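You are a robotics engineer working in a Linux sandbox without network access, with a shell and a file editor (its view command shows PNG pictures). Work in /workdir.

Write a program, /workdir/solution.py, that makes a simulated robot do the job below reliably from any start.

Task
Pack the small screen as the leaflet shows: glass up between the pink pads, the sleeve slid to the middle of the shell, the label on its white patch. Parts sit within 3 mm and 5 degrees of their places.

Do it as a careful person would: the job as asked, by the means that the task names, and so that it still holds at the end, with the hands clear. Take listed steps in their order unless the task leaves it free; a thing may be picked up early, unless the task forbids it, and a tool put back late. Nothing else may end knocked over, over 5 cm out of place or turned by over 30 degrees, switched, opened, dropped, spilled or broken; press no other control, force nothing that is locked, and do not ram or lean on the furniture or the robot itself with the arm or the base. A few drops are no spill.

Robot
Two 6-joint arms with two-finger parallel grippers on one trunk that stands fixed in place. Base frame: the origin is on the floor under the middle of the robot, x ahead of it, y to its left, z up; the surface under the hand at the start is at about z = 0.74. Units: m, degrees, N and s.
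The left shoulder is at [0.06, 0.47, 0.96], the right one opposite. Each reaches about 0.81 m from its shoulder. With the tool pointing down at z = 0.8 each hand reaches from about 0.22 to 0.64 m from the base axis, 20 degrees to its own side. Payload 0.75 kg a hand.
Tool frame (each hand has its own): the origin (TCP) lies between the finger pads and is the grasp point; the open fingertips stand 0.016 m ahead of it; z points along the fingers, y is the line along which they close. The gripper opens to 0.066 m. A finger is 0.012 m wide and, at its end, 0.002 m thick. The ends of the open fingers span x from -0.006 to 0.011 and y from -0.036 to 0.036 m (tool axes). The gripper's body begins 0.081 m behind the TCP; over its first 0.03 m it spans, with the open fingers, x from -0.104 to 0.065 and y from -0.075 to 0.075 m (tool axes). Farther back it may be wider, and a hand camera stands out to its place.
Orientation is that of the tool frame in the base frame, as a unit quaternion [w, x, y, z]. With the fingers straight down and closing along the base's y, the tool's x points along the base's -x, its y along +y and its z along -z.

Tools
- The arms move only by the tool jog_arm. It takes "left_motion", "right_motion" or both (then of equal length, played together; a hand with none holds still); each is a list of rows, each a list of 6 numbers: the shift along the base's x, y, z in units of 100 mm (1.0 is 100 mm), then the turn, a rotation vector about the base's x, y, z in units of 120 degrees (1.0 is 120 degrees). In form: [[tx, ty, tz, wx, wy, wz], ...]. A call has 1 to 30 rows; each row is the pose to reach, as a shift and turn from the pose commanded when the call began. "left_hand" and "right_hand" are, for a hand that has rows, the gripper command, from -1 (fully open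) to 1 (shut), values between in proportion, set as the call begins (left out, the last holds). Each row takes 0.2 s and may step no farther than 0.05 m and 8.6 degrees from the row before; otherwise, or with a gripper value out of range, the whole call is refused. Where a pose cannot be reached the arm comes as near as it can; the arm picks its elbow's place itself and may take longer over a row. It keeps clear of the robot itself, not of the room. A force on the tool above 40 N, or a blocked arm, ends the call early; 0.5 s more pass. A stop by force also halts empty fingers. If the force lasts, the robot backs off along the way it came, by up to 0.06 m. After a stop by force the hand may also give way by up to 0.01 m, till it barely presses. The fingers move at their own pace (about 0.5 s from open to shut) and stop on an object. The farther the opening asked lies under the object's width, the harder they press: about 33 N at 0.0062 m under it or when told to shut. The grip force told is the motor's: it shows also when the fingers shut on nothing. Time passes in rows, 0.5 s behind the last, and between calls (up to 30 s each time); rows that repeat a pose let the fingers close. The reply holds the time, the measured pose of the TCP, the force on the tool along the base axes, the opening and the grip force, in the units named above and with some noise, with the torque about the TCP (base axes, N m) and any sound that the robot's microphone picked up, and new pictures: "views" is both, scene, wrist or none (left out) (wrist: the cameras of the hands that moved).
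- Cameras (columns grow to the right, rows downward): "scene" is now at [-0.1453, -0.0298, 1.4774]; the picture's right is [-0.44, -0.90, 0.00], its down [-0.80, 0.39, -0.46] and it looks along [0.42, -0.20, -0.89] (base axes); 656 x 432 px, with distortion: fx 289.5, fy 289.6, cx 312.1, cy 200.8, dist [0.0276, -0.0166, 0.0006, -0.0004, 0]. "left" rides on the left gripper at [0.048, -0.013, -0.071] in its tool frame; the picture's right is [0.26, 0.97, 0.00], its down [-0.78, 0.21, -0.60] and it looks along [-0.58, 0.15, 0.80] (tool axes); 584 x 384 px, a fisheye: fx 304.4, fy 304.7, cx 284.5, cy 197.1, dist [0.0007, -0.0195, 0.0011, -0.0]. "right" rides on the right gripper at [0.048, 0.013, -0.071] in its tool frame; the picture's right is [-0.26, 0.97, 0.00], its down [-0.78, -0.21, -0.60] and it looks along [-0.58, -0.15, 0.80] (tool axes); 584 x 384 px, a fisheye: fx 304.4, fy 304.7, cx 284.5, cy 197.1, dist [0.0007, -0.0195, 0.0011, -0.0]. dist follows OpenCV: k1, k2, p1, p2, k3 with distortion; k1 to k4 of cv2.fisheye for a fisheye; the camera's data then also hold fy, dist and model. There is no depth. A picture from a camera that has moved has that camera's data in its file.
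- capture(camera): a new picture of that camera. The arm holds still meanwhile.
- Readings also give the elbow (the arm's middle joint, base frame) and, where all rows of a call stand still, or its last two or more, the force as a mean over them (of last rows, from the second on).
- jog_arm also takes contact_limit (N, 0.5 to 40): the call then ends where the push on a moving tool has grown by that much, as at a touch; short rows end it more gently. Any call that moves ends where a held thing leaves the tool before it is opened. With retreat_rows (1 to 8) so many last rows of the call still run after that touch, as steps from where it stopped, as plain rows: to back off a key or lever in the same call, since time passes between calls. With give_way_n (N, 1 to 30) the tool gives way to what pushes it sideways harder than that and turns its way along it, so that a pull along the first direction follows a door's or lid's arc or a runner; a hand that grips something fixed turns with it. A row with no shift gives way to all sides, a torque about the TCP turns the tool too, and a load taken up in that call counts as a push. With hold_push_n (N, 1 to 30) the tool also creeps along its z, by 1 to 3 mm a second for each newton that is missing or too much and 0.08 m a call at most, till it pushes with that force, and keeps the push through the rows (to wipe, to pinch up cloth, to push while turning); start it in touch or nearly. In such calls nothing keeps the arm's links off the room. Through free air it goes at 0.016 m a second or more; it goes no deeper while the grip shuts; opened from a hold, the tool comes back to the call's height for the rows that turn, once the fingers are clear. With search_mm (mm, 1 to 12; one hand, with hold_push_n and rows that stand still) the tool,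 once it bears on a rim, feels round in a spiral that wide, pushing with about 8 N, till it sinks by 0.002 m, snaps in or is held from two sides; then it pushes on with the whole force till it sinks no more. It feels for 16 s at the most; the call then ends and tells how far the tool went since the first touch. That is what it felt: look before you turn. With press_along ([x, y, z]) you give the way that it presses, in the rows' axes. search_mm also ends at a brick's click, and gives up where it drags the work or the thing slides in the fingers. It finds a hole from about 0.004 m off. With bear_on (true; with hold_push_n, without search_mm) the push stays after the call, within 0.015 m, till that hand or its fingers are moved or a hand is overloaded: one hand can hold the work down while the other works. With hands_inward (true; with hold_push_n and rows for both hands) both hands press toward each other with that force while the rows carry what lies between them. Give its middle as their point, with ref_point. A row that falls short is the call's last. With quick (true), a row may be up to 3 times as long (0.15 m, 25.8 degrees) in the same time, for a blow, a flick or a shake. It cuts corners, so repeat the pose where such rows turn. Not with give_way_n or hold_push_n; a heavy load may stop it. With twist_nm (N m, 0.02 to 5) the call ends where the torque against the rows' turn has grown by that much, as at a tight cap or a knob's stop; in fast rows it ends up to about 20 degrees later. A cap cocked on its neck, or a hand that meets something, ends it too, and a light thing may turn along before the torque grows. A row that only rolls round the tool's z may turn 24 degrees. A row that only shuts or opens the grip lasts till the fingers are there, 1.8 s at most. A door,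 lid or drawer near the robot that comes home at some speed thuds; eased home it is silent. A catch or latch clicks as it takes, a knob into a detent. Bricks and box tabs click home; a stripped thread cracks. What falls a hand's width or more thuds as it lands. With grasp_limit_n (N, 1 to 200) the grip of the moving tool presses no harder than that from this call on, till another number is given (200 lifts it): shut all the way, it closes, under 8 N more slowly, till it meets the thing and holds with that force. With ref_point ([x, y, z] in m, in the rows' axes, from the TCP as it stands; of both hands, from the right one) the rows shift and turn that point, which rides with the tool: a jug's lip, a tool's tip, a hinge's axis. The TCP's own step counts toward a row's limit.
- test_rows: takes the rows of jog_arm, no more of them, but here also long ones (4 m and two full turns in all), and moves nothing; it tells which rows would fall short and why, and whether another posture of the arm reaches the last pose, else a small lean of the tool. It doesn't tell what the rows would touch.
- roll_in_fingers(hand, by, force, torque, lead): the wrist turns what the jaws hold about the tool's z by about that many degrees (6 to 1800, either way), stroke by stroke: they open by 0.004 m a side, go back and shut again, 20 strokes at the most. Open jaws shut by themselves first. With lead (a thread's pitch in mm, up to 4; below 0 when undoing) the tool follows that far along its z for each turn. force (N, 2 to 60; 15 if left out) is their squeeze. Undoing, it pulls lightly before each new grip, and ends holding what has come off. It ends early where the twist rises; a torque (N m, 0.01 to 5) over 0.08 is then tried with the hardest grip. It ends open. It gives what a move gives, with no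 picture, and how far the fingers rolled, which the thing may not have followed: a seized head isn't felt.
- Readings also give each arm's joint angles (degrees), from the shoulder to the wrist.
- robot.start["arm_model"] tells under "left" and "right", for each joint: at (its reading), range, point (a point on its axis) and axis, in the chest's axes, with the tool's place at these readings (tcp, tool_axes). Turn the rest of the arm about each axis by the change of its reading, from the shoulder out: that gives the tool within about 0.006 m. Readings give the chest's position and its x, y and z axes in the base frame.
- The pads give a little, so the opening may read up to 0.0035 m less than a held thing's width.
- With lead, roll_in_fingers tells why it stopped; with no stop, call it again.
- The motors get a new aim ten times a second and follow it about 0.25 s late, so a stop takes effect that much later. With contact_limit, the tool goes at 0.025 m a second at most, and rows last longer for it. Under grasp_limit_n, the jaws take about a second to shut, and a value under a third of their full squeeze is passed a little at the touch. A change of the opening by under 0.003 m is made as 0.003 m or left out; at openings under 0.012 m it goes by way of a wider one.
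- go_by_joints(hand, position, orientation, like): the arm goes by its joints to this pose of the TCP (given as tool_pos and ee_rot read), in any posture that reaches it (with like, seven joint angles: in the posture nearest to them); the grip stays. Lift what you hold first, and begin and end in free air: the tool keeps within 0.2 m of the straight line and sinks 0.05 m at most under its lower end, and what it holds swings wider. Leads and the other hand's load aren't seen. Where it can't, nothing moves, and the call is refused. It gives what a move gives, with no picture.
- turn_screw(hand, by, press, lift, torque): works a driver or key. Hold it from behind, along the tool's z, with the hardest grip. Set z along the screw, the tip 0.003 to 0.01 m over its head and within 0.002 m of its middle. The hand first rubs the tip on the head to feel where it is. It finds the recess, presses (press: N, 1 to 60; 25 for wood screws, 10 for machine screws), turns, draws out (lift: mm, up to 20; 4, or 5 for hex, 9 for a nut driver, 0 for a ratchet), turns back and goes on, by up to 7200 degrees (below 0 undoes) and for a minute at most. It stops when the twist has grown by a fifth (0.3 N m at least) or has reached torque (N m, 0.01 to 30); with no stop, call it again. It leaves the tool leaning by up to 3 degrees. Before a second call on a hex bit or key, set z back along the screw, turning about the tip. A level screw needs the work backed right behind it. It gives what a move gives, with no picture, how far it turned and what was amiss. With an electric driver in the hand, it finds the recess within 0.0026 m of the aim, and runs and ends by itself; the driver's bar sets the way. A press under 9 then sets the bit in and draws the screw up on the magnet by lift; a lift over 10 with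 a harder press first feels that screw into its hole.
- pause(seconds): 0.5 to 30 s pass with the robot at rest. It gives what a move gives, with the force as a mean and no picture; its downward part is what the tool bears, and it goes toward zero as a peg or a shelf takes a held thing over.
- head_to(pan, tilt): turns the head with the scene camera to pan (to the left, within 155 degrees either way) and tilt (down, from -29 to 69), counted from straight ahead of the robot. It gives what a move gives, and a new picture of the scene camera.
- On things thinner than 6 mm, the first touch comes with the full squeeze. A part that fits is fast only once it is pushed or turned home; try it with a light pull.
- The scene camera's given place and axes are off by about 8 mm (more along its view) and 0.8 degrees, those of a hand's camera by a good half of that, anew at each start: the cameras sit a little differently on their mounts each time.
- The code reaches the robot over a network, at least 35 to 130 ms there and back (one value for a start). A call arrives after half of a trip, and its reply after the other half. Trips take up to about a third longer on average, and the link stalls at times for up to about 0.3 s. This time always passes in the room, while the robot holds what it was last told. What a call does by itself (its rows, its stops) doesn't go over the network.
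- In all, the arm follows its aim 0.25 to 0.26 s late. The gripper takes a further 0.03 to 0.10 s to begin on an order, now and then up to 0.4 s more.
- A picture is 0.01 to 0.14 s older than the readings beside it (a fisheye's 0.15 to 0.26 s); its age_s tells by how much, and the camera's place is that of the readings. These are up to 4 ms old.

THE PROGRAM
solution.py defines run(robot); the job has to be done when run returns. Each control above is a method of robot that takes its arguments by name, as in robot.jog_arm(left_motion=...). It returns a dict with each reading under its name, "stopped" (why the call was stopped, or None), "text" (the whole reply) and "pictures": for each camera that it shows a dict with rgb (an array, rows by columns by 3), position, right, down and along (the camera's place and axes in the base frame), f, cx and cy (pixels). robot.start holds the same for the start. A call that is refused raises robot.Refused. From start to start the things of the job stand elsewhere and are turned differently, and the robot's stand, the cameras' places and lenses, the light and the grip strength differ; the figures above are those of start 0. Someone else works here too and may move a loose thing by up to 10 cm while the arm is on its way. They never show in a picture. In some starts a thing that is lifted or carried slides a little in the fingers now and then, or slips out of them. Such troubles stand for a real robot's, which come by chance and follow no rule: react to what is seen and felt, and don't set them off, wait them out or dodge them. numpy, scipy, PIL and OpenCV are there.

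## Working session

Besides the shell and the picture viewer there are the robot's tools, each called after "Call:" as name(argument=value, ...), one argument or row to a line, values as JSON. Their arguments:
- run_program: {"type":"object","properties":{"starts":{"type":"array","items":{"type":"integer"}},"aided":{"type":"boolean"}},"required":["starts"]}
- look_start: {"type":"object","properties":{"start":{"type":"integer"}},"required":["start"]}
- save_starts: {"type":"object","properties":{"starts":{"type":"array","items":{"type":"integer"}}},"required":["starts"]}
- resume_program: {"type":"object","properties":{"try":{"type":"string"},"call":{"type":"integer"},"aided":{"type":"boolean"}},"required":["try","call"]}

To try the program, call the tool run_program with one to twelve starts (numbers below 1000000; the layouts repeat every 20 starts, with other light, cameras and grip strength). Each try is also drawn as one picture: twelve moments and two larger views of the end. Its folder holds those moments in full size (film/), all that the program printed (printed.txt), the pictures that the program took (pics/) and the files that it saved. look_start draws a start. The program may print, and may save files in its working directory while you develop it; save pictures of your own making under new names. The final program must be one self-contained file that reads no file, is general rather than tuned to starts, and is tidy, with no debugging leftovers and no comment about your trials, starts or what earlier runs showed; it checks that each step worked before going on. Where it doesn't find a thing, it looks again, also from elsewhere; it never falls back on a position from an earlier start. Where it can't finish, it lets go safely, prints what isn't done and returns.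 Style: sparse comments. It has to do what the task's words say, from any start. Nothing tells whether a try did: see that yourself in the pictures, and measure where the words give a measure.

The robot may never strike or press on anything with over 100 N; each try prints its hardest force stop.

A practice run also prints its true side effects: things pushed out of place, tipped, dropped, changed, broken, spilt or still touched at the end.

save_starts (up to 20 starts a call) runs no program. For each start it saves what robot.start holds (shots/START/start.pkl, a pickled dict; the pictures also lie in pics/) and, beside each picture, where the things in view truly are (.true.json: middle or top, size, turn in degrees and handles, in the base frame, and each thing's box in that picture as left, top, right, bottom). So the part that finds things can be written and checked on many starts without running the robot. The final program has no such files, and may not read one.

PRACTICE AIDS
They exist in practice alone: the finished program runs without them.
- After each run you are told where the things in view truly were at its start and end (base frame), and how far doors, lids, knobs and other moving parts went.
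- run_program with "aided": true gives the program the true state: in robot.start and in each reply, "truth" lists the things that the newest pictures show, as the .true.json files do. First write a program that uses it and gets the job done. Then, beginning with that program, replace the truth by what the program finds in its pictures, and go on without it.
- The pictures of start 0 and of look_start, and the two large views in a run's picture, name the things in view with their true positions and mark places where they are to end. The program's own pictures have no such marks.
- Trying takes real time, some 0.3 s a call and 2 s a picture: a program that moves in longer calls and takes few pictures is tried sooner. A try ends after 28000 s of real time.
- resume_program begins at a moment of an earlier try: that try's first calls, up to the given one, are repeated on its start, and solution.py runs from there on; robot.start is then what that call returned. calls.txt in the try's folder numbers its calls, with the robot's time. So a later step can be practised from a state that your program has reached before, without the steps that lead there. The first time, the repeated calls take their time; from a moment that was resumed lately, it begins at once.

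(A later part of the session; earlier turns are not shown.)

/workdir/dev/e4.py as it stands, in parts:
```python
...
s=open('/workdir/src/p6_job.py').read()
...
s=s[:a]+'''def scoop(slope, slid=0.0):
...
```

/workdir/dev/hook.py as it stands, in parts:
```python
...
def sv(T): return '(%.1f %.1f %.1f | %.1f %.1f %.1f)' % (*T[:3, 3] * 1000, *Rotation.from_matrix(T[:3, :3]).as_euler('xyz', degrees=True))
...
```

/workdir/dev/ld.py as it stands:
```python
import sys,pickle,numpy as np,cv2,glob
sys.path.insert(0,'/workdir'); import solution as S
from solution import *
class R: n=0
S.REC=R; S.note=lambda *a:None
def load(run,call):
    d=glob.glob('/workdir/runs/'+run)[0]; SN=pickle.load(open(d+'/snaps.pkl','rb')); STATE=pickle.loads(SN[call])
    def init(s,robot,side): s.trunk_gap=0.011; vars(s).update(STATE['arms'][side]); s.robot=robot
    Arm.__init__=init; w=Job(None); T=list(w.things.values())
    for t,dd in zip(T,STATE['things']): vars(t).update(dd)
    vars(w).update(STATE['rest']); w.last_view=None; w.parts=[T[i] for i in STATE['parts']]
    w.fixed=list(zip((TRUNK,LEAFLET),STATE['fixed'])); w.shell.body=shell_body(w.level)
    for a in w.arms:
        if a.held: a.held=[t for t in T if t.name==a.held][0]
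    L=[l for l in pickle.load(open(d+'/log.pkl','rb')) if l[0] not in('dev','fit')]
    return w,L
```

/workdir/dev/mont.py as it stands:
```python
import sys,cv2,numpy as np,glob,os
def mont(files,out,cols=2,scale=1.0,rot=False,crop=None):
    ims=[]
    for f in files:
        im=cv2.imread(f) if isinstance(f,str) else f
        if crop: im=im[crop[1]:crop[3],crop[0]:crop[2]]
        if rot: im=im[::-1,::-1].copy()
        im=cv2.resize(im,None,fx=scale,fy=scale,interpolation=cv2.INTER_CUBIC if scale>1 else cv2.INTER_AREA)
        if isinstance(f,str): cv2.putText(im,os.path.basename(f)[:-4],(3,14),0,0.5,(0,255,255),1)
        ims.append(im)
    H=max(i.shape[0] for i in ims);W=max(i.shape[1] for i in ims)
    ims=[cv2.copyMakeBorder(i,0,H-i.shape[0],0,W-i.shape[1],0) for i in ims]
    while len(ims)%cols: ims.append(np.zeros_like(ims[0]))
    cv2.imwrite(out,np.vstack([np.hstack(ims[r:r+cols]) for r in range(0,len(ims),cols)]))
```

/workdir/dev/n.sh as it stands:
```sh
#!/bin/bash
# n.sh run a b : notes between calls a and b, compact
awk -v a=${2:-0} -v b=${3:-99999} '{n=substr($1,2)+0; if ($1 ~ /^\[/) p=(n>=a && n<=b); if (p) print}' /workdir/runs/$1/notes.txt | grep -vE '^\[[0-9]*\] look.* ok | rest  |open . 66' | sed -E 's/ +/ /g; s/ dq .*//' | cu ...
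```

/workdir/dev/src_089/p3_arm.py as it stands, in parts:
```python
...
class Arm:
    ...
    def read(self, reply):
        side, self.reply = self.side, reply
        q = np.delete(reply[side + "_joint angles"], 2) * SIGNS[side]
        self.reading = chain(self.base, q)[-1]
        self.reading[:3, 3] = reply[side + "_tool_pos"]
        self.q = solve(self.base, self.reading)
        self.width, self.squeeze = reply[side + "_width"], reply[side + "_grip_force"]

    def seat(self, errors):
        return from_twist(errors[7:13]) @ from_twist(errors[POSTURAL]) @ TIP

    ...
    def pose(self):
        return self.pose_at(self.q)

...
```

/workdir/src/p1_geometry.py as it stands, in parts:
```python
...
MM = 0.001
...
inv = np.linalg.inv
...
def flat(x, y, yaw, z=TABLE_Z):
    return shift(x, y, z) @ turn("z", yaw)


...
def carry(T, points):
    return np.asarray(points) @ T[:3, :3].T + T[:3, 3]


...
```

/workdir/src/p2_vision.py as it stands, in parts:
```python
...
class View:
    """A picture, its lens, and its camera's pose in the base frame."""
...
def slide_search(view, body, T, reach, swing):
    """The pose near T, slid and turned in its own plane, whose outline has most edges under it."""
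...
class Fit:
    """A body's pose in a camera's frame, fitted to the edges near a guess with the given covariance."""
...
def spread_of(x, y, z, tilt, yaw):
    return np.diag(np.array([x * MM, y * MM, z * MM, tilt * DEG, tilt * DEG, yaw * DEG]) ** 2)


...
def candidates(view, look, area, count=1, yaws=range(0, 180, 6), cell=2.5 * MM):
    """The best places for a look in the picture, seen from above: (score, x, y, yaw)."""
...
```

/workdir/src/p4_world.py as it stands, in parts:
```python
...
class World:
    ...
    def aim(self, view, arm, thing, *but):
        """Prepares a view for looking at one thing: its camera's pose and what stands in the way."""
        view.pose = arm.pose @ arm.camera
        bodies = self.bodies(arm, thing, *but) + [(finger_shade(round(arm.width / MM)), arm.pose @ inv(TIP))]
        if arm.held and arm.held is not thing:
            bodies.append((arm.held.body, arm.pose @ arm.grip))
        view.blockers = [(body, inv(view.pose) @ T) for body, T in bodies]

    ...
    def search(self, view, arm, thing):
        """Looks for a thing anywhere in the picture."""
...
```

```bash
cd /workdir/dev; grep -v "open \|settle\|sink" ../runs/097_start128/notes.txt | sed -E 's/ +/ /g; s/ dq .*//' | cut -c1-150 | head -70; echo ------; grep -v "open \|settle\|sink\|hyp" ../runs/098_start131/notes.txt | sed -E 's/ +/ /g; s/ dq .*//' | grep -v "^\[[0-9]*\] look.* ok\| rest " | cut -c1-140 | head -90
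```

```text
[68] look left ['shell'] MISSING q 0.00 n 124 (216.9 97.4 848.2 | 179.7 -0.1 179.9)
[71] look left ['shell'] MISSING q 0.00 n 136 (215.2 49.2 921.7 | -179.9 -0.3 -130.1)
[75] look left ['shell'] MISSING q 0.00 n 134 (215.1 145.7 920.0 | -179.9 0.0 130.1)
[79] l sleeve q 1.00 n 137 d 285 chi 1.4 inn (0.2 0.4 -1.8 | -0.2 0.1 -0.2) (355.5 -92.8 740.0 | 0.0 0.0 31.6)
[79] look left ['shell'] MISSING q 0.00 n 134 (299.8 95.5 861.6 | 179.6 -0.5 0.0)
[88] hyp (389.3 -679.3 740.0 | 0.0 0.0 174.0) q 0.25 n 93 (398.8 -680.0 746.5 | -1.1 1.1 -179.8)
[88] hyp (424.3 -699.3 740.0 | 0.0 0.0 72.0) q 0.29 n 72 (427.0 -710.3 739.4 | 4.4 -1.6 86.4)
[88] look right ['shell'] MISSING q 0.29 n 72 (321.6 -464.6 940.9 | 180.0 -0.4 30.2)
[94] look right ['shell'] MISSING q 0.29 n 72 (330.5 -299.6 940.6 | 180.0 -0.2 -0.4)
[98] r sleeve q 0.88 n 132 d 287 chi 0.6 inn (1.5 -1.6 0.0 | -0.0 -0.4 -0.1) (355.6 -92.9 740.0 | -0.0 0.0 31.6)
[98] look right ['shell'] MISSING q 0.88 n 132 (328.1 -99.1 940.3 | -179.9 0.4 0.1)
[106] look left ['shell'] MISSING q 0.88 n 132 (331.8 99.6 940.7 | 179.7 -0.4 0.1)
[110] l rest q 0.97 n 98 d 298 chi 0.2 inn (0.5 -0.2 -0.3 | 0.1 0.2 -0.1) (284.2 350.6 740.0 | 0.0 0.0 26.2)
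[110] look left ['shell'] MISSING q 0.97 n 98 (329.9 299.3 940.6 | 180.0 -0.3 0.0)
[113] look left ['shell'] MISSING q 0.97 n 98 (320.4 534.6 939.8 | -180.0 0.2 29.9)
[118] hyp (412.2 -677.1 740.0 | 0.0 0.0 0.0) q 0.21 n 104 (416.9 -685.2 740.1 | 0.0 0.1 -0.6)
[118] hyp (314.7 -682.1 740.0 | 0.0 0.0 6.0) q 0.17 n 139 (317.2 -679.2 747.6 | 1.3 0.6 -0.7)
[118] hyp (447.2 -704.6 740.0 | 0.0 0.0 102.0) q 0.19 n 107 (443.8 -711.9 738.1 | -5.3 -1.3 92.0)
[118] look right ['shell'] MISSING q 0.19 n 107 (379.9 -500.9 941.4 | -179.9 0.2 -180.0)
[121] look right ['shell'] MISSING q 0.19 n 107 (379.9 -300.3 942.1 | 179.9 0.1 180.0)
[124] r sleeve q 0.89 n 135 d 288 chi 2.3 inn (0.1 -1.3 -0.2 | 1.2 0.3 -0.1) (354.6 -93.7 740.0 | 0.0 0.0 31.5)
[124] hyp (556.9 -41.2 740.0 | 0.0 0.0 0.0) q 0.72 n 102 (565.3 -35.1 742.4 | 2.8 -2.8 0.4)
[124] r shell q 0.72 n 102 d 372 chi 2.7 inn (-10.2 4.1 31.9 | 2.7 -2.8 0.5) (564.5 -35.4 740.0 | 0.0 -0.0 0.4)
[124] look right ['shell'] ok (376.9 -100.0 941.1 | -179.9 0.0 179.8)
[131] hyp (759.8 -135.0 740.0 | 0.0 0.0 -18.0) q 0.00 n 83 (752.2 -125.9 740.0 | 0.0 0.0 -15.0)
[131] hyp (529.8 -22.5 740.0 | 0.0 0.0 -84.0) q 0.32 n 74 (534.6 -6.0 741.8 | -2.0 -2.2 -90.5)
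[131] look left ['shell'] MISSING q 0.30 n 73 (490.7 0.9 823.6 | -157.4 21.0 -175.7)
[135] hyp (717.5 -107.5 740.0 | 0.0 0.0 -12.0) q 0.29 n 111 (701.6 -103.6 732.5 | -10.0 -1.5 -19.3)
[135] hyp (662.5 -92.5 740.0 | 0.0 0.0 -18.0) q 0.37 n 86 (669.5 -91.7 734.9 | -10.2 -0.1 -19.6)
[135] hyp (527.5 -17.5 740.0 | 0.0 0.0 90.0) q 0.39 n 76 (534.7 -5.5 742.4 | 2.7 4.4 89.0)
[135] look left ['shell'] MISSING q 0.32 n 75 (469.6 6.4 900.8 | -171.0 12.2 170.8)
[138] hyp (640.4 -132.5 740.0 | 0.0 0.0 -36.0) q 0.33 n 83 (642.0 -130.5 729.8 | -2.1 -4.0 -35.9)
[138] hyp (672.9 -157.5 740.0 | 0.0 0.0 -36.0) q 0.42 n 79 (670.3 -151.8 737.6 | -17.0 -6.1 -35.2)
[138] hyp (710.4 -172.5 740.0 | 0.0 0.0 -24.0) q 0.19 n 134 (704.6 -179.8 726.5 | -1.1 -1.8 -36.8)
[138] look left ['shell'] MISSING q 0.50 n 48 (492.8 44.4 897.0 | 178.8 15.1 130.1)
[144] l sleeve q 1.00 n 107 d 259 chi 2.5 inn (-0.5 1.0 0.0 | 0.6 1.9 0.2) (354.0 -93.7 740.0 | 0.0 0.0 31.6)
[144] hyp (634.6 -58.4 740.0 | 0.0 0.0 -6.0) q 0.61 n 142 (617.5 -52.2 748.9 | -5.6 -6.0 -8.4)
[144] hyp (674.6 -60.9 740.0 | 0.0 0.0 -6.0) q 0.27 n 121 (681.2 -63.2 737.4 | -5.1 -0.4 -8.9)
[144] hyp (722.1 -63.4 740.0 | 0.0 0.0 -6.0) q 0.24 n 131 (715.9 -68.4 739.5 | -5.0 -0.4 -8.8)
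[144] look left ['shell'] MISSING q 0.33 n 89 (520.2 -33.1 860.0 | -157.7 -21.0 -94.0)
[149] hyp (711.5 -56.3 740.0 | 0.0 0.0 -6.0) q 0.66 n 128 (720.3 -53.5 739.8 | -3.1 0.0 -4.4)
[149] r shell q 0.66 n 128 d 329 chi 9.2 inn (152.0 -19.9 -6.7 | -3.1 1.2 -5.0) (563.4 -40.8 740.0 | -0.0 0.0 -4.5)
[149] look right ['shell'] ok (505.1 -53.0 841.4 | 169.9 11.5 178.9)
[149] TROUBLE there is no room to load the shell
[154] hyp (528.7 -25.9 740.0 | 0.0 0.0 -84.0) q 0.27 n 79 (535.9 -21.6 740.5 | 0.5 -0.6 -89.5)
[154] look left ['shell'] MISSING q 0.28 n 74 (489.7 -4.8 824.7 | -157.5 20.6 -176.0)
[157] hyp (718.1 -104.7 740.0 | 0.0 0.0 -12.0) q 0.29 n 109 (703.3 -100.7 733.5 | -9.3 -0.9 -18.2)
[157] hyp (660.6 -89.7 740.0 | 0.0 0.0 -18.0) q 0.35 n 98 (666.4 -87.2 740.2 | -9.8 -4.3 -17.6)
[157] hyp (528.1 -17.2 740.0 | 0.0 0.0 -90.0) q 0.37 n 76 (535.3 -7.5 740.1 | -2.3 -3.9 -90.6)
[157] look left ['shell'] MISSING q 0.32 n 76 (470.0 1.5 903.5 | -171.1 12.4 171.1)
[160] hyp (639.8 -130.0 740.0 | 0.0 0.0 -36.0) q 0.44 n 78 (645.9 -130.6 739.3 | -17.3 -7.0 -34.0)
[160] hyp (679.8 -155.0 740.0 | 0.0 0.0 -36.0) q 0.22 n 124 (678.6 -156.6 727.1 | -0.6 -0.5 -36.4)
[160] look left ['shell'] MISSING q 0.47 n 49 (492.2 39.3 897.2 | 178.8 14.9 130.1)
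[165] l sleeve q 1.00 n 87 d 257 chi 2.1 inn (-0.3 0.0 0.7 | 0.5 2.2 0.2) (353.6 -93.7 740.0 | 0.0 0.0 31.6)
[165] hyp (723.3 -60.8 740.0 | 0.0 0.0 0.0) q 0.28 n 117 (718.5 -61.9 740.0 | -4.3 -0.0 -7.0)
[165] hyp (630.8 -55.8 740.0 | 0.0 0.0 -6.0) q 0.62 n 139 (620.7 -48.9 752.2 | -4.5 -7.4 -6.4)
[165] hyp (673.3 -60.8 740.0 | 0.0 0.0 -6.0) q 0.59 n 143 (670.5 -56.2 737.7 | -4.5 -1.2 -6.9)
[165] look left ['shell'] MISSING q 0.59 n 143 (518.9 -37.8 859.7 | -157.6 -21.1 -94.1)
[171] hyp (720.9 -51.6 740.0 | 0.0 0.0 0.0) q 0.67 n 125 (719.5 -47.2 740.5 | -1.9 0.2 -2.8)
[171] r shell q 0.67 n 125 d 329 chi 7.9 inn (160.1 6.0 2.2 | -1.9 5.2 1.5) (565.5 -39.4 740.0 | -0.0 0.0 -2.8)
[171] look right ['shell'] ok (504.9 -58.3 841.1 | 170.1 11.4 178.9)
[171] TROUBLE there is no room to load the shell
[177] hyp (527.7 -19.4 740.0 | 0.0 0.0 -84.0) q 0.35 n 74 (536.2 -8.2 738.0 | -2.2 -3.5 -91.3)
[177] hyp (765.2 -131.9 740.0 | 0.0 0.0 -12.0) q 0.00 n 97 (753.3 -139.6 740.0 | -0.0 0.0 -15.0)
[177] look left ['shell'] MISSING q 0.28 n 74 (491.1 -3.3 822.7 | -157.4 20.8 -175.9)
[182] hyp (716.9 -105.6 740.0 | 0.0 0.0 -12.0) q 0.24 n 133 (722.4 -109.2 735.1 | -10.1 -0.7 -18.9)
[182] hyp (656.9 -88.1 740.0 | 0.0 0.0 -18.0) q 0.43 n 79 (647.6 -82.8 737.7 | -10.1 -1.7 -18.7)
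[182] hyp (526.9 -18.1 740.0 | 0.0 0.0 -90.0) q 0.38 n 76 (535.0 -6.8 740.2 | -2.3 -3.8 -90.6)
[182] look left ['shell'] MISSING q 0.38 n 76 (471.4 3.3 904.1 | -171.0 12.3 170.9)
[185] hyp (639.4 -131.5 740.0 | 0.0 0.0 -36.0) q 0.42 n 79 (640.1 -130.6 733.3 | -16.5 -5.8 -34.9)
------
[166] l shell q 0.89 n 93 d 208 chi 0.7 inn (0.4 -0.2 0.4 | 0.4 0.0 0.1) (275.8 -111.1 740.0 | -0.0 0.0 -59.2)
[169] l screen q 0.95 n 379 d 205 chi 0.1 inn (-5.8 2.1 -0.6 | -0.1 -0.4 -2.1) (343.4 114.5 753.9 | -0.0 -0.2 165.9)
[169] plan left (-3.0 0.0 -1.8 | 180.0 10.0 180.0) (-159.3 173.5 13.9 | -0.0 -0.2 -134.9)
[174] l screen q 0.86 n 246 d 137 chi 0.3 inn (0.5 0.1 -0.3 | -0.2 0.3 -0.1) (343.2 114.6 754.2 | -0.1 -0.1 165.9)
[178] l screen q 0.76 n 271 d 115 chi 0.7 inn (0.4 0.2 -1.0 | -0.1 -0.3 -0.0) (343.2 114.7 754.1 | -0.1 -0.2 165.9)
[186] load screen q 0.57 n 203 inn (-0.1 0.2 -0.2 | -0.1 -0.1 0.2) grip (-1.7 -0.2 -2.7 | 179.9 10.2 180.0)
[192] load screen q 0.97 n 196 inn (0.7 -0.2 -5.4 | 0.0 2.4 0.0) grip (-2.5 -0.0 2.5 | 180.0 12.7 179.9)
[192] l shell q 1.00 n 34 d 122 chi 1.0 inn (-0.3 -0.1 -0.2 | -1.4 -0.3 -0.2) (275.6 -110.9 740.0 | -0.0 0.0 -59.2)
[195] load screen q 0.89 n 197 inn (-0.4 -0.7 0.8 | 0.7 0.8 0.5) grip (-2.1 0.8 1.7 | -179.3 13.4 179.6)
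[195] l shell q 0.88 n 17 d 116 chi 12.4 inn (0.5 0.1 1.3 | 1.1 0.9 -0.1) (275.7 -110.9 740.0 | -0.0 0.0 -59.3)
[196] gate (-46.8 -1.6 18.6 | 0.0 -5.1 -0.0)
[200] load screen q 0.97 n 197 inn (0.4 0.7 -0.8 | -0.6 -0.7 -0.4) grip (-2.5 0.0 2.5 | -179.9 12.7 179.9)
[200] l shell q 1.00 n 18 d 110 chi 1.0 inn (-0.3 -0.2 0.7 | -1.2 -0.5 -0.0) (275.6 -110.9 740.0 | -0.0 0.0 -59.3)
[200] gate (-47.1 0.9 13.9 | -0.6 -5.5 -0.6)
[210] load screen q 0.95 n 197 inn (-0.0 0.0 0.0 | -0.1 0.1 -0.1) grip (-2.5 -0.0 2.5 | 180.0 12.8 179.9)
[210] refine failed q 0.00 n 19
[210] gate (-48.5 0.0 14.9 | -0.2 -4.7 -0.4)
[215] gate (-48.1 -0.1 15.6 | -0.3 -4.4 0.0)
[219] down (3.4 -0.7 13.7 | -0.0 -4.4 -0.1)
[225] l shell q 0.77 n 65 d 145 chi 3.4 inn (-2.9 3.0 0.3 | -0.1 -0.4 -1.9) (276.7 -106.9 740.0 | -0.0 0.0 -61.1)
[225] seat screen share 0.98 1.00/12 0.34/12 0.22/12 1.00/12 0.25/12 1.00/12
[225] TROUBLE the screen does not lie in the shell
[229] l shell q 0.90 n 82 d 221 chi 0.4 inn (0.9 0.2 0.7 | -0.3 0.2 0.3) (277.4 -107.5 740.0 | -0.0 0.0 -60.8)
[229] l screen q 0.85 n 185 d 209 chi 0.1 inn (3.6 -7.9 -0.4 | 0.4 0.1 0.9) (276.8 -113.9 753.9 | 0.2 0.0 -59.1)
[232] l shell q 0.97 n 66 d 210 chi 1.5 inn (0.1 0.1 0.2 | 0.4 0.9 -0.0) (277.6 -107.7 740.0 | -0.0 0.0 -60.9)
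[235] l screen q 0.91 n 269 d 138 chi 0.7 inn (-0.4 -0.0 -0.0 | -0.9 -0.1 -0.2) (277.0 -114.1 753.7 | -0.1 -0.0 -59.3)
[235] l shell q 0.86 n 64 d 145 chi 5.1 inn (-0.9 -0.0 0.2 | -0.1 -0.4 -0.3) (277.3 -107.5 740.0 | -0.0 0.0 -61.0)
[235] seat screen share 0.98 1.00/12 0.39/12 0.19/12 1.00/12 0.29/12 1.00/12
[235] aside right 0.5 (-3.0 0.0 -2.5 | 180.0 0.0 180.0) (0.0 0.0 9.5 | 0.0 0.0 -0.0) shell
[241] r shell q 0.81 n 73 d 148 chi 4.1 inn (0.8 -0.1 0.1 | -1.4 -0.1 0.1) (277.7 -107.7 740.0 | -0.0 0.0 -61.0)
[244] r shell q 0.76 n 74 d 124 chi 10.0 inn (0.7 -0.6 0.5 | -1.4 -0.2 0.1) (278.4 -107.6 740.0 | -0.0 0.0 -60.9)
[258] r shell q 1.00 n 38 d 200 chi 2.0 inn (-0.3 2.1 -1.6 | -1.9 0.5 -1.5) (279.9 -106.1 740.0 | -0.0 0.0 -61.9)
[258] r screen q 0.94 n 204 d 216 chi 7.0 inn (6.1 -0.3 -6.7 | 0.9 -0.6 0.3) (382.5 -113.8 741.0 | 0.6 -0.2 -60.4)
[258] plan left (14.0 0.0 1.0 | 180.0 30.0 180.0) (55.8 85.7 1.1 | 0.6 -0.2 1.4)
[264] l screen q 0.98 n 180 d 124 chi 2.2 inn (2.1 0.8 -1.1 | -0.9 0.6 0.0) (383.8 -114.2 740.8 | 0.1 0.1 -60.4)
[268] l screen q 0.96 n 204 d 102 chi 0.5 inn (0.8 0.3 -0.9 | -0.7 0.3 -0.0) (384.2 -114.3 740.4 | -0.1 0.2 -60.4)
[281] load screen q 0.98 n 183 inn (2.3 -0.1 0.5 | -0.2 -0.4 0.5) grip (14.7 -0.1 2.7 | 179.7 29.9 179.2)
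[286] load screen q 0.95 n 151 inn (0.0 -0.0 0.0 | 0.1 -0.1 -0.0) grip (14.7 -0.0 2.7 | 179.8 29.9 179.2)
[286] l shell q 1.00 n 18 d 116 chi 0.8 inn (1.4 1.6 -2.1 | 0.8 -1.0 -1.0) (282.0 -105.9 740.0 | -0.0 0.0 -61.7)
[290] load screen q 0.98 n 147 inn (0.0 -0.0 -0.1 | 0.2 -0.2 -0.1) grip (14.7 0.1 2.7 | -179.9 29.7 179.5)
[290] refine failed q 0.00 n 0
[291] gate (-46.5 -1.0 19.3 | -0.2 -5.3 -0.2)
[294] load screen q 0.96 n 147 inn (0.0 0.1 -0.0 | -0.2 0.1 0.1) grip (14.7 -0.0 2.7 | 179.9 29.8 179.3)
[294] refine failed q 0.00 n 0
[294] gate (-46.4 -0.6 15.9 | -0.4 -5.3 -0.1)
[321] load screen q 0.97 n 147 inn (-0.0 -0.0 -0.0 | 0.2 -0.2 -0.1) grip (14.7 0.0 2.7 | -179.9 29.6 179.5)
[321] refine failed q 0.00 n 0
[321] gate (-48.0 1.7 15.3 | -0.1 -4.7 -0.4)
[332] gate (-47.8 0.1 15.8 | -0.1 -4.8 -0.1)
[335] down (-3.8 1.0 8.7 | -0.0 -3.7 0.1)
[344] l shell q 0.93 n 102 d 147 chi 12.2 inn (-2.6 0.1 -0.1 | 0.1 1.0 0.2) (281.1 -104.2 740.0 | -0.0 0.0 -61.6)
[344] seat screen share 0.97 0.33/12 1.00/12 1.00/12 1.00/12 1.00/12 1.00/12
[347] l shell q 0.87 n 84 d 166 chi 8.1 inn (-2.0 -0.4 0.5 | -0.7 -0.3 0.0) (279.9 -103.1 740.0 | -0.0 0.0 -61.5)
[347] seat screen share 0.87 1.00/12
[350] l shell q 0.97 n 107 d 210 chi 2.4 inn (-0.0 0.4 0.8 | 0.2 0.7 0.0) (280.1 -103.2 740.0 | -0.0 0.0 -61.4)
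[353] l second pad q 1.00 n 220 d 203 chi 0.1 inn (5.5 1.9 -0.2 | 0.2 -0.2 -1.8) (367.6 207.1 753.8 | 0.1 -0.2 166.2)
[353] plan left (-3.0 0.0 -1.8 | 180.0 10.0 180.0) (-230.8 225.3 13.8 | 0.2 -0.2 -132.4)
[358] l second pad q 1.00 n 160 d 137 chi 1.3 inn (0.2 -0.1 -0.7 | -0.1 -0.2 -0.0) (367.6 207.4 753.6 | -0.0 -0.3 166.2)
[361] l second pad q 1.00 n 158 d 114 chi 0.4 inn (0.1 0.2 -0.2 | 0.0 -0.0 -0.0) (367.5 207.3 753.5 | -0.0 -0.3 166.2)
[368] load second pad q 1.00 n 112 inn (0.5 0.0 0.1 | -0.1 -0.2 0.4) grip (-4.1 0.0 -2.8 | 179.8 9.6 180.0)
[375] load second pad q 0.98 n 113 inn (-0.1 0.1 -0.1 | -0.1 -0.2 -0.1) grip (-4.0 -0.1 -2.6 | 179.7 9.4 -179.9)
[375] l shell q 1.00 n 29 d 124 chi 0.6 inn (-0.1 0.2 0.3 | -2.3 -0.3 -0.3) (280.0 -103.2 740.0 | -0.0 0.0 -61.4)
[378] load second pad q 1.00 n 114 inn (0.5 0.0 -0.1 | 0.1 0.2 0.2) grip (-4.5 -0.1 -2.5 | 179.8 9.7 179.9)
[378] l shell q 0.86 n 29 d 111 chi 1.5 inn (0.3 0.5 -0.3 | 0.4 0.1 -0.1) (280.1 -103.3 740.0 | -0.0 0.0 -61.4)
[379] gate (-45.6 -0.9 20.2 | -0.1 -5.3 -0.1)
[389] load second pad q 0.99 n 113 inn (-0.5 -0.2 0.3 | -0.0 -0.1 -0.1) grip (-4.0 0.1 -2.8 | 179.8 9.5 -180.0)
[389] l shell q 1.00 n 17 d 108 chi 12.4 inn (-0.9 -0.3 2.2 | -0.3 -2.1 0.4) (280.0 -103.2 740.0 | -0.0 0.0 -61.4)
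[389] gate (-47.7 0.5 16.1 | 0.0 -5.1 -0.2)
[399] load second pad q 1.00 n 113 inn (0.0 0.1 -0.1 | -0.1 -0.1 -0.0) grip (-4.0 0.0 -2.7 | 179.7 9.5 -179.9)
[399] l shell q 1.00 n 25 d 108 chi 4.2 inn (-0.4 -0.3 0.0 | -0.2 -0.2 0.0) (280.0 -103.2 740.0 | -0.0 0.0 -61.4)
[399] gate (-47.4 -0.2 14.9 | -0.1 -5.2 -0.3)
[403] gate (-46.6 -0.1 15.9 | -0.1 -5.0 -0.1)
[407] down (1.3 -0.0 13.5 | -0.1 -4.6 -0.1)
[414] l second pad q 0.98 n 133 d 138 chi 6.5 inn (0.0 -4.8 -2.0 | 0.2 1.8 2.0) (276.7 -106.7 751.5 | -0.1 -2.8 -59.5)
[414] l shell q 0.93 n 85 d 144 chi 5.2 inn (-2.1 -5.4 0.4 | -0.1 -0.3 1.7) (274.4 -103.8 740.0 | -0.0 0.0 -59.7)
[414] seat second pad share 1.00 1.00/12 0.00/12 1.00/12 1.00/12 1.00/12 0.83/12
[414] TROUBLE the second pad does not lie in the shell
[417] l shell q 0.98 n 87 d 219 chi 1.5 inn (0.6 0.3 0.8 | 0.2 0.7 0.2) (275.0 -104.5 740.0 | -0.0 0.0 -59.6)
[417] l second pad q 1.00 n 211 d 210 chi 0.1 inn (-1.2 0.6 -0.1 | -0.2 0.5 0.5) (276.5 -105.5 751.6 | -0.2 -2.2 -59.5)
[420] l second pad q 0.94 n 174 d 198 chi 0.7 inn (-0.1 -0.2 0.1 | 0.3 -0.2 0.1) (276.4 -105.5 751.6 | -0.1 -2.3 -59.5)
[420] l shell q 1.00 n 83 d 207 chi 1.7 inn (-0.2 0.1 0.6 | 0.8 0.5 0.0) (274.9 -104.5 740.0 | -0.0 0.0 -59.6)
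[423] l second pad q 0.97 n 134 d 139 chi 1.9 inn (0.8 -0.4 -0.2 | 0.1 -0.4 0.0) (276.3 -106.0 751.4 | -0.0 -2.6 -59.5)
[423] l shell q 0.87 n 84 d 145 chi 29.9 inn (-1.8 -0.0 0.1 | -0.1 -0.3 -0.1) (274.4 -104.2 740.0 | -0.0 0.0 -59.7)
[423] seat second pad share 1.00 1.00/12 0.00/12 1.00/12 1.00/12 1.00/12 0.66/12
[423] aside right 0.5 (-3.0 0.0 -2.5 | 180.0 0.0 180.0) (0.0 0.0 13.1 | -0.0 0.0 0.0) shell
[429] r shell q 0.97 n 69 d 151 chi 0.9 inn (-0.6 0.4 0.4 | 0.4 -0.1 0.0) (274.4 -104.1 740.0 | -0.0 0.0 -59.6)
[432] r shell q 0.99 n 70 d 129 chi 0.3 inn (0.1 -0.0 -0.2 | 0.1 -0.1 -0.0) (274.4 -104.1 740.0 | -0.0 0.0 -59.7)
[445] r shell q 1.00 n 35 d 201 chi 0.1 inn (0.0 -0.6 1.8 | -0.1 -0.6 0.0) (274.1 -104.8 740.0 | -0.0 0.0 -59.6)
[445] r second pad q 1.00 n 173 d 215 chi 1.0 inn (0.9 0.5 -7.1 | -1.3 -0.4 -0.0) (382.8 -107.8 739.5 | -0.7 -0.2 -60.9)
[445] plan left (-3.0 0.0 3.2 | 180.0 20.0 180.0) (57.7 92.2 -0.5 | -0.7 -0.2 -1.3)
```

```bash
cd /workdir/dev; python show.py 097_start128 79 106 c=2 s=1.1 g=0.7 o=b; python show.py 098_start131 192 200 210 225 399 414 c=3 s=0.8 g=0.8; ./n.sh 098_start131 200 226 | grep "settle\|sink\|open"; ./n.sh 098_start131 399 415 | grep "settle\|sink\|open"
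```

```text
[79, 106]
[192, 200, 210, 225, 399, 414]
[208] settle l 8 off (1.1 -0.1 0.5 | 0.2 0.2 0.3)
[215] settle l 5 off (1.0 0.0 0.6 | 0.3 0.6 -0.1)
[219] sink l 4 off 4.4 moved (-0.8 -0.6 6.2 | -0.2 0.0 0.2)
[220] open l 60.0 -> 60.2 f 0.0 moved [-0.44 1.34 -5.07]
[403] settle l 4 off (-0.6 -0.0 0.3 | 0.2 -0.0 0.1)
[407] sink l 4 off -0.2 moved (2.6 0.1 6.2 | -0.1 0.4 0.0)
[408] open l 60.0 -> 60.2 f 0.0 moved [ 0.79 -0.75 0.49]
```

View /workdir/v/b.png

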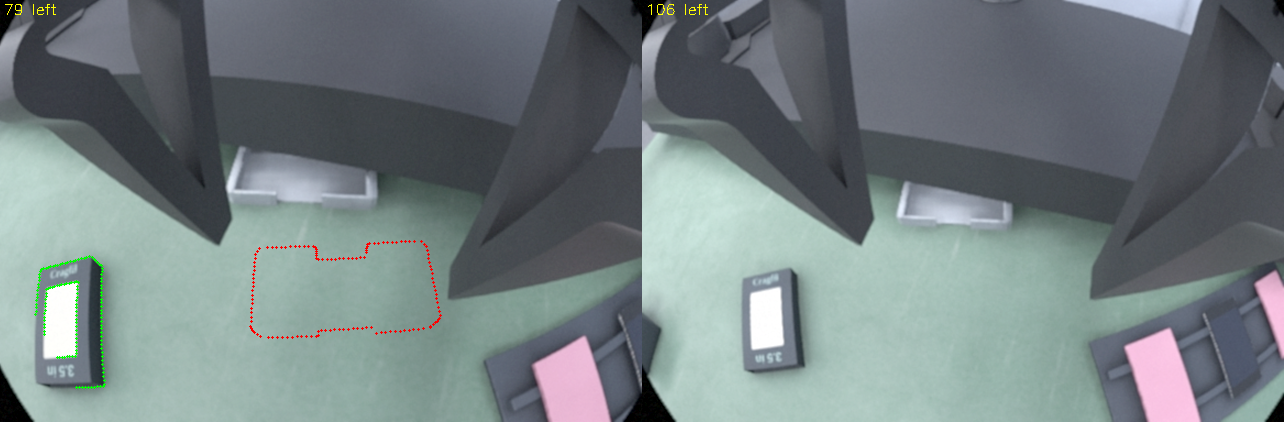

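View /workdir/v/a.png

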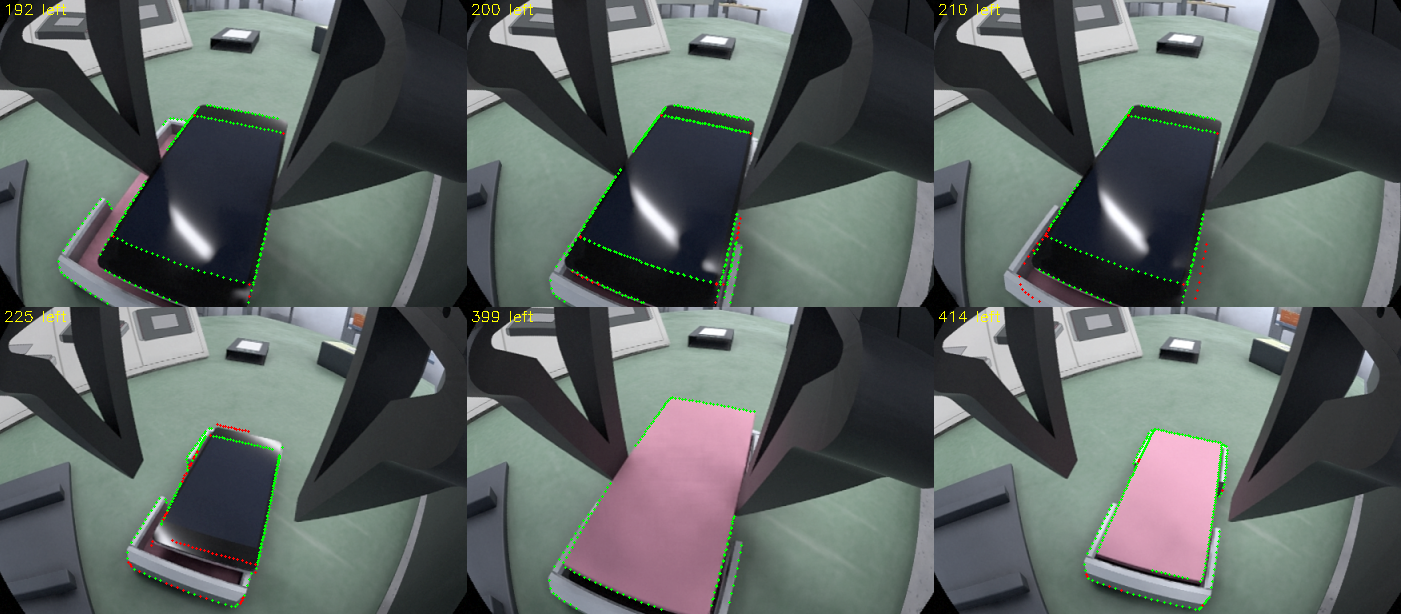

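```bash
cd /workdir/dev; cat > q26.py <<'E'
import glob,re,sys,numpy as np,collections
f=lambda s:[float(x) for x in s.replace('|','').split()]
G=collections.defaultdict(list)
for d in sorted(sum((glob.glob('../runs/'+a+'*/notes.txt') for a in sys.argv[1:]),[])):
    L=open(d).read().splitlines()
    for i,l in enumerate(L):
        if '] down (' in l:
            dn=f(re.search(r'\((.*)\)',l)[1]); j=i
            while 'look ' not in L[j]: j-=1
            seg='\n'.join(L[j:i]); name=re.findall(r'load (.*?) q',seg)[-1]; gates=[f(g) for g in re.findall(r'gate \((.*?)\)',seg)]
            bad=[(float(a),int(b)) for a,b in re.findall(r'refine failed q (\S+) n (\d+)',seg) if int(b)>11]
            k=i+1; seat=[]
            while k<len(L) and 'TROUBLE' not in L[k] and '] plan' not in L[k] and 'offset' not in L[k]:
                if ' seat ' in L[k]: seat.append(L[k])
                k+=1
            fail=k<len(L) and 'does not lie' in L[k]
            G[name].append([fail,gates[-1][0],gates[-1][1],*dn[:3],min(g[2] for g in gates)])
            if fail or bad: print(d.split('/')[2],name,'FAIL' if fail else 'ok',gates[-1][:3],dn[:3],'minz',min(g[2] for g in gates),bad,seat[-1].split('share')[1].replace('/12','') if fail and seat else '')
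for k,v in G.items():
    v=np.array(v,float); print(k,len(v),int(v[:,0].sum()),'mean',v[:,1:].mean(0).round(2),'sd',v[:,1:].std(0).round(2))
E
python q26.py 07 08 096 098; cat > g5.py <<'E'
from ld import *
for call in (79,106):
    w,L=load('097_start128',call); v=View(L[call-64][2]['pictures']['left']); arm=w.left; w.aim(v,arm,w.shell)
    x,y=carry(v.pose,[0,0,.15])[:2]
    print(call,[np.round(c,3).tolist() for c in candidates(v,'shell',(x-.22,x+.22,y-.22,y+.22),3)])
    for T in (flat(.176,.04,102),flat(.185,.04,96)):
        f=Fit(v,w.shell.body,slide_search(v,w.shell.body,inv(v.pose)@T,10*MM,6),spread_of(8,8,8,5,6),(9,7,5,3,2,2)); print('  ',f.quality,f.count,sv(v.pose@f.T))
E
python g5.py
```

```text
077_start86 second pad ok [-47.6, 0.1, 16.4] [-1.6, -0.6, 14.5] minz 16.2 [(0.0, 13)] 
79 [[0.273, 0.193, 0.014, 108.0], [0.267, 0.353, -0.093, 36.0], [0.21, 0.183, 0.054, 102.0]]
   0.9824561403508771 57 (176.1 40.5 742.5 | 3.5 -1.1 100.1)
   0.9824561403508771 57 (176.1 40.5 742.4 | 3.1 -1.1 100.2)
106 [[0.395, 0.355, -0.094, 30.0], [0.341, 0.187, 0.036, 102.0], [0.239, 0.225, -0.094, 84.0]]
   0.9594594594594594 74 (177.1 40.6 743.0 | 2.2 -0.9 100.7)
   0.9594594594594594 74 (177.0 40.6 742.8 | 2.0 -0.8 100.7)Traceback (most recent call last):
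  File "/workdir/dev/q26.py", line 10, in <module>
    seg='\n'.join(L[j:i]); name=re.findall(r'load (.*?) q',seg)[-1]; gates=[f(g) for g in re.findall(r'gate \((.*?)\)',seg)]
                                ~~~~~~~~~~~~~~~~~~~~~~~~~~~~~~~^^^^
IndexError: list index out of range
```

```bash
cd /workdir/dev; sed -i "s/name=re.findall(r'load (.\*?) q',seg)\[-1\]/name=(['?']+re.findall(r'load (.*?) q',seg))[-1]/" q26.py; sed -i "s/            bad=\[/            if not gates: continue\n            bad=[/" q26.py; python q26.py 07 08 096 098
```

```text
077_start86 second pad ok [-47.6, 0.1, 16.4] [-1.6, -0.6, 14.5] minz 16.2 [(0.0, 13)] 
085_start100 second pad FAIL [-46.4, 0.1, 16.8] [1.2, -0.2, 13.2] minz 16.3 []  1.00 1.00 0.25 1.00 1.00 1.00 1.00
085_start91 first pad FAIL [-47.6, -0.2, 15.3] [-4.1, 0.6, 6.9] minz 15.3 [(0.0, 12)]  1.00 0.00 1.00 1.00 1.00 1.00 1.00
085_start91 second pad FAIL [-46.7, 0.1, 16.7] [-0.3, 0.4, 13.1] minz 16.7 []  1.00 0.00 1.00 1.00 1.00 1.00 1.00
085_start95 screen FAIL [-46.6, 0.1, 16.6] [1.4, 0.2, 11.5] minz 16.6 [(1.0, 26)]  0.98 1.00 0.00 1.00 1.00 1.00 1.00
086_start126 screen FAIL [-46.8, 1.0, 18.3] [-0.3, 1.7, 12.3] minz 16.2 []  0.96 1.00 0.00 1.00 1.00 1.00 0.00
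089_start107 first pad ok [-47.3, -0.0, 16.0] [-5.0, -1.2, 5.8] minz 16.0 [(1.0, 55)] 
089_start109 screen ok [-48.0, -0.2, 15.2] [-4.6, -0.8, 9.8] minz 15.2 [(1.0, 34)] 
089_start116 screen ok [-47.0, -0.5, 16.2] [1.1, 0.8, 10.9] minz 16.0 [(0.0, 13)] 
096_start127 screen ok [-46.9, 0.3, 15.7] [-1.8, -0.7, 7.9] minz 14.5 [(1.0, 26)] 
096_start135 second pad ok [-47.2, 0.2, 16.0] [-2.0, -0.5, 13.1] minz 15.3 [(0.0, 12)] 
096_start149 second pad FAIL [-46.6, 0.0, 16.5] [1.9, 0.0, 17.1] minz 16.5 []  1.00 1.00 0.00 1.00 1.00 0.98 1.00
098_start131 screen FAIL [-48.1, -0.1, 15.6] [3.4, -0.7, 13.7] minz 13.9 [(0.0, 19)]  0.98 1.00 0.34 0.22 1.00 0.25 1.00
098_start131 second pad FAIL [-46.6, -0.1, 15.9] [1.3, -0.0, 13.5] minz 14.9 []  1.00 1.00 0.00 1.00 1.00 1.00 0.83
second pad 54 4 mean [-4.713e+01 -2.000e-02 -9.400e-01 -5.000e-02  1.343e+01  1.578e+01] sd [0.45 0.24 1.23 0.61 1.   0.59]
first pad 50 1 mean [-47.05   0.06  -3.75  -0.14   5.73  15.67] sd [0.48 0.19 1.21 0.78 0.98 0.62]
screen 51 3 mean [-4.732e+01  5.000e-02 -2.170e+00 -4.000e-02  1.030e+01  1.569e+01] sd [0.52 0.25 1.58 0.71 1.24 0.71]
```

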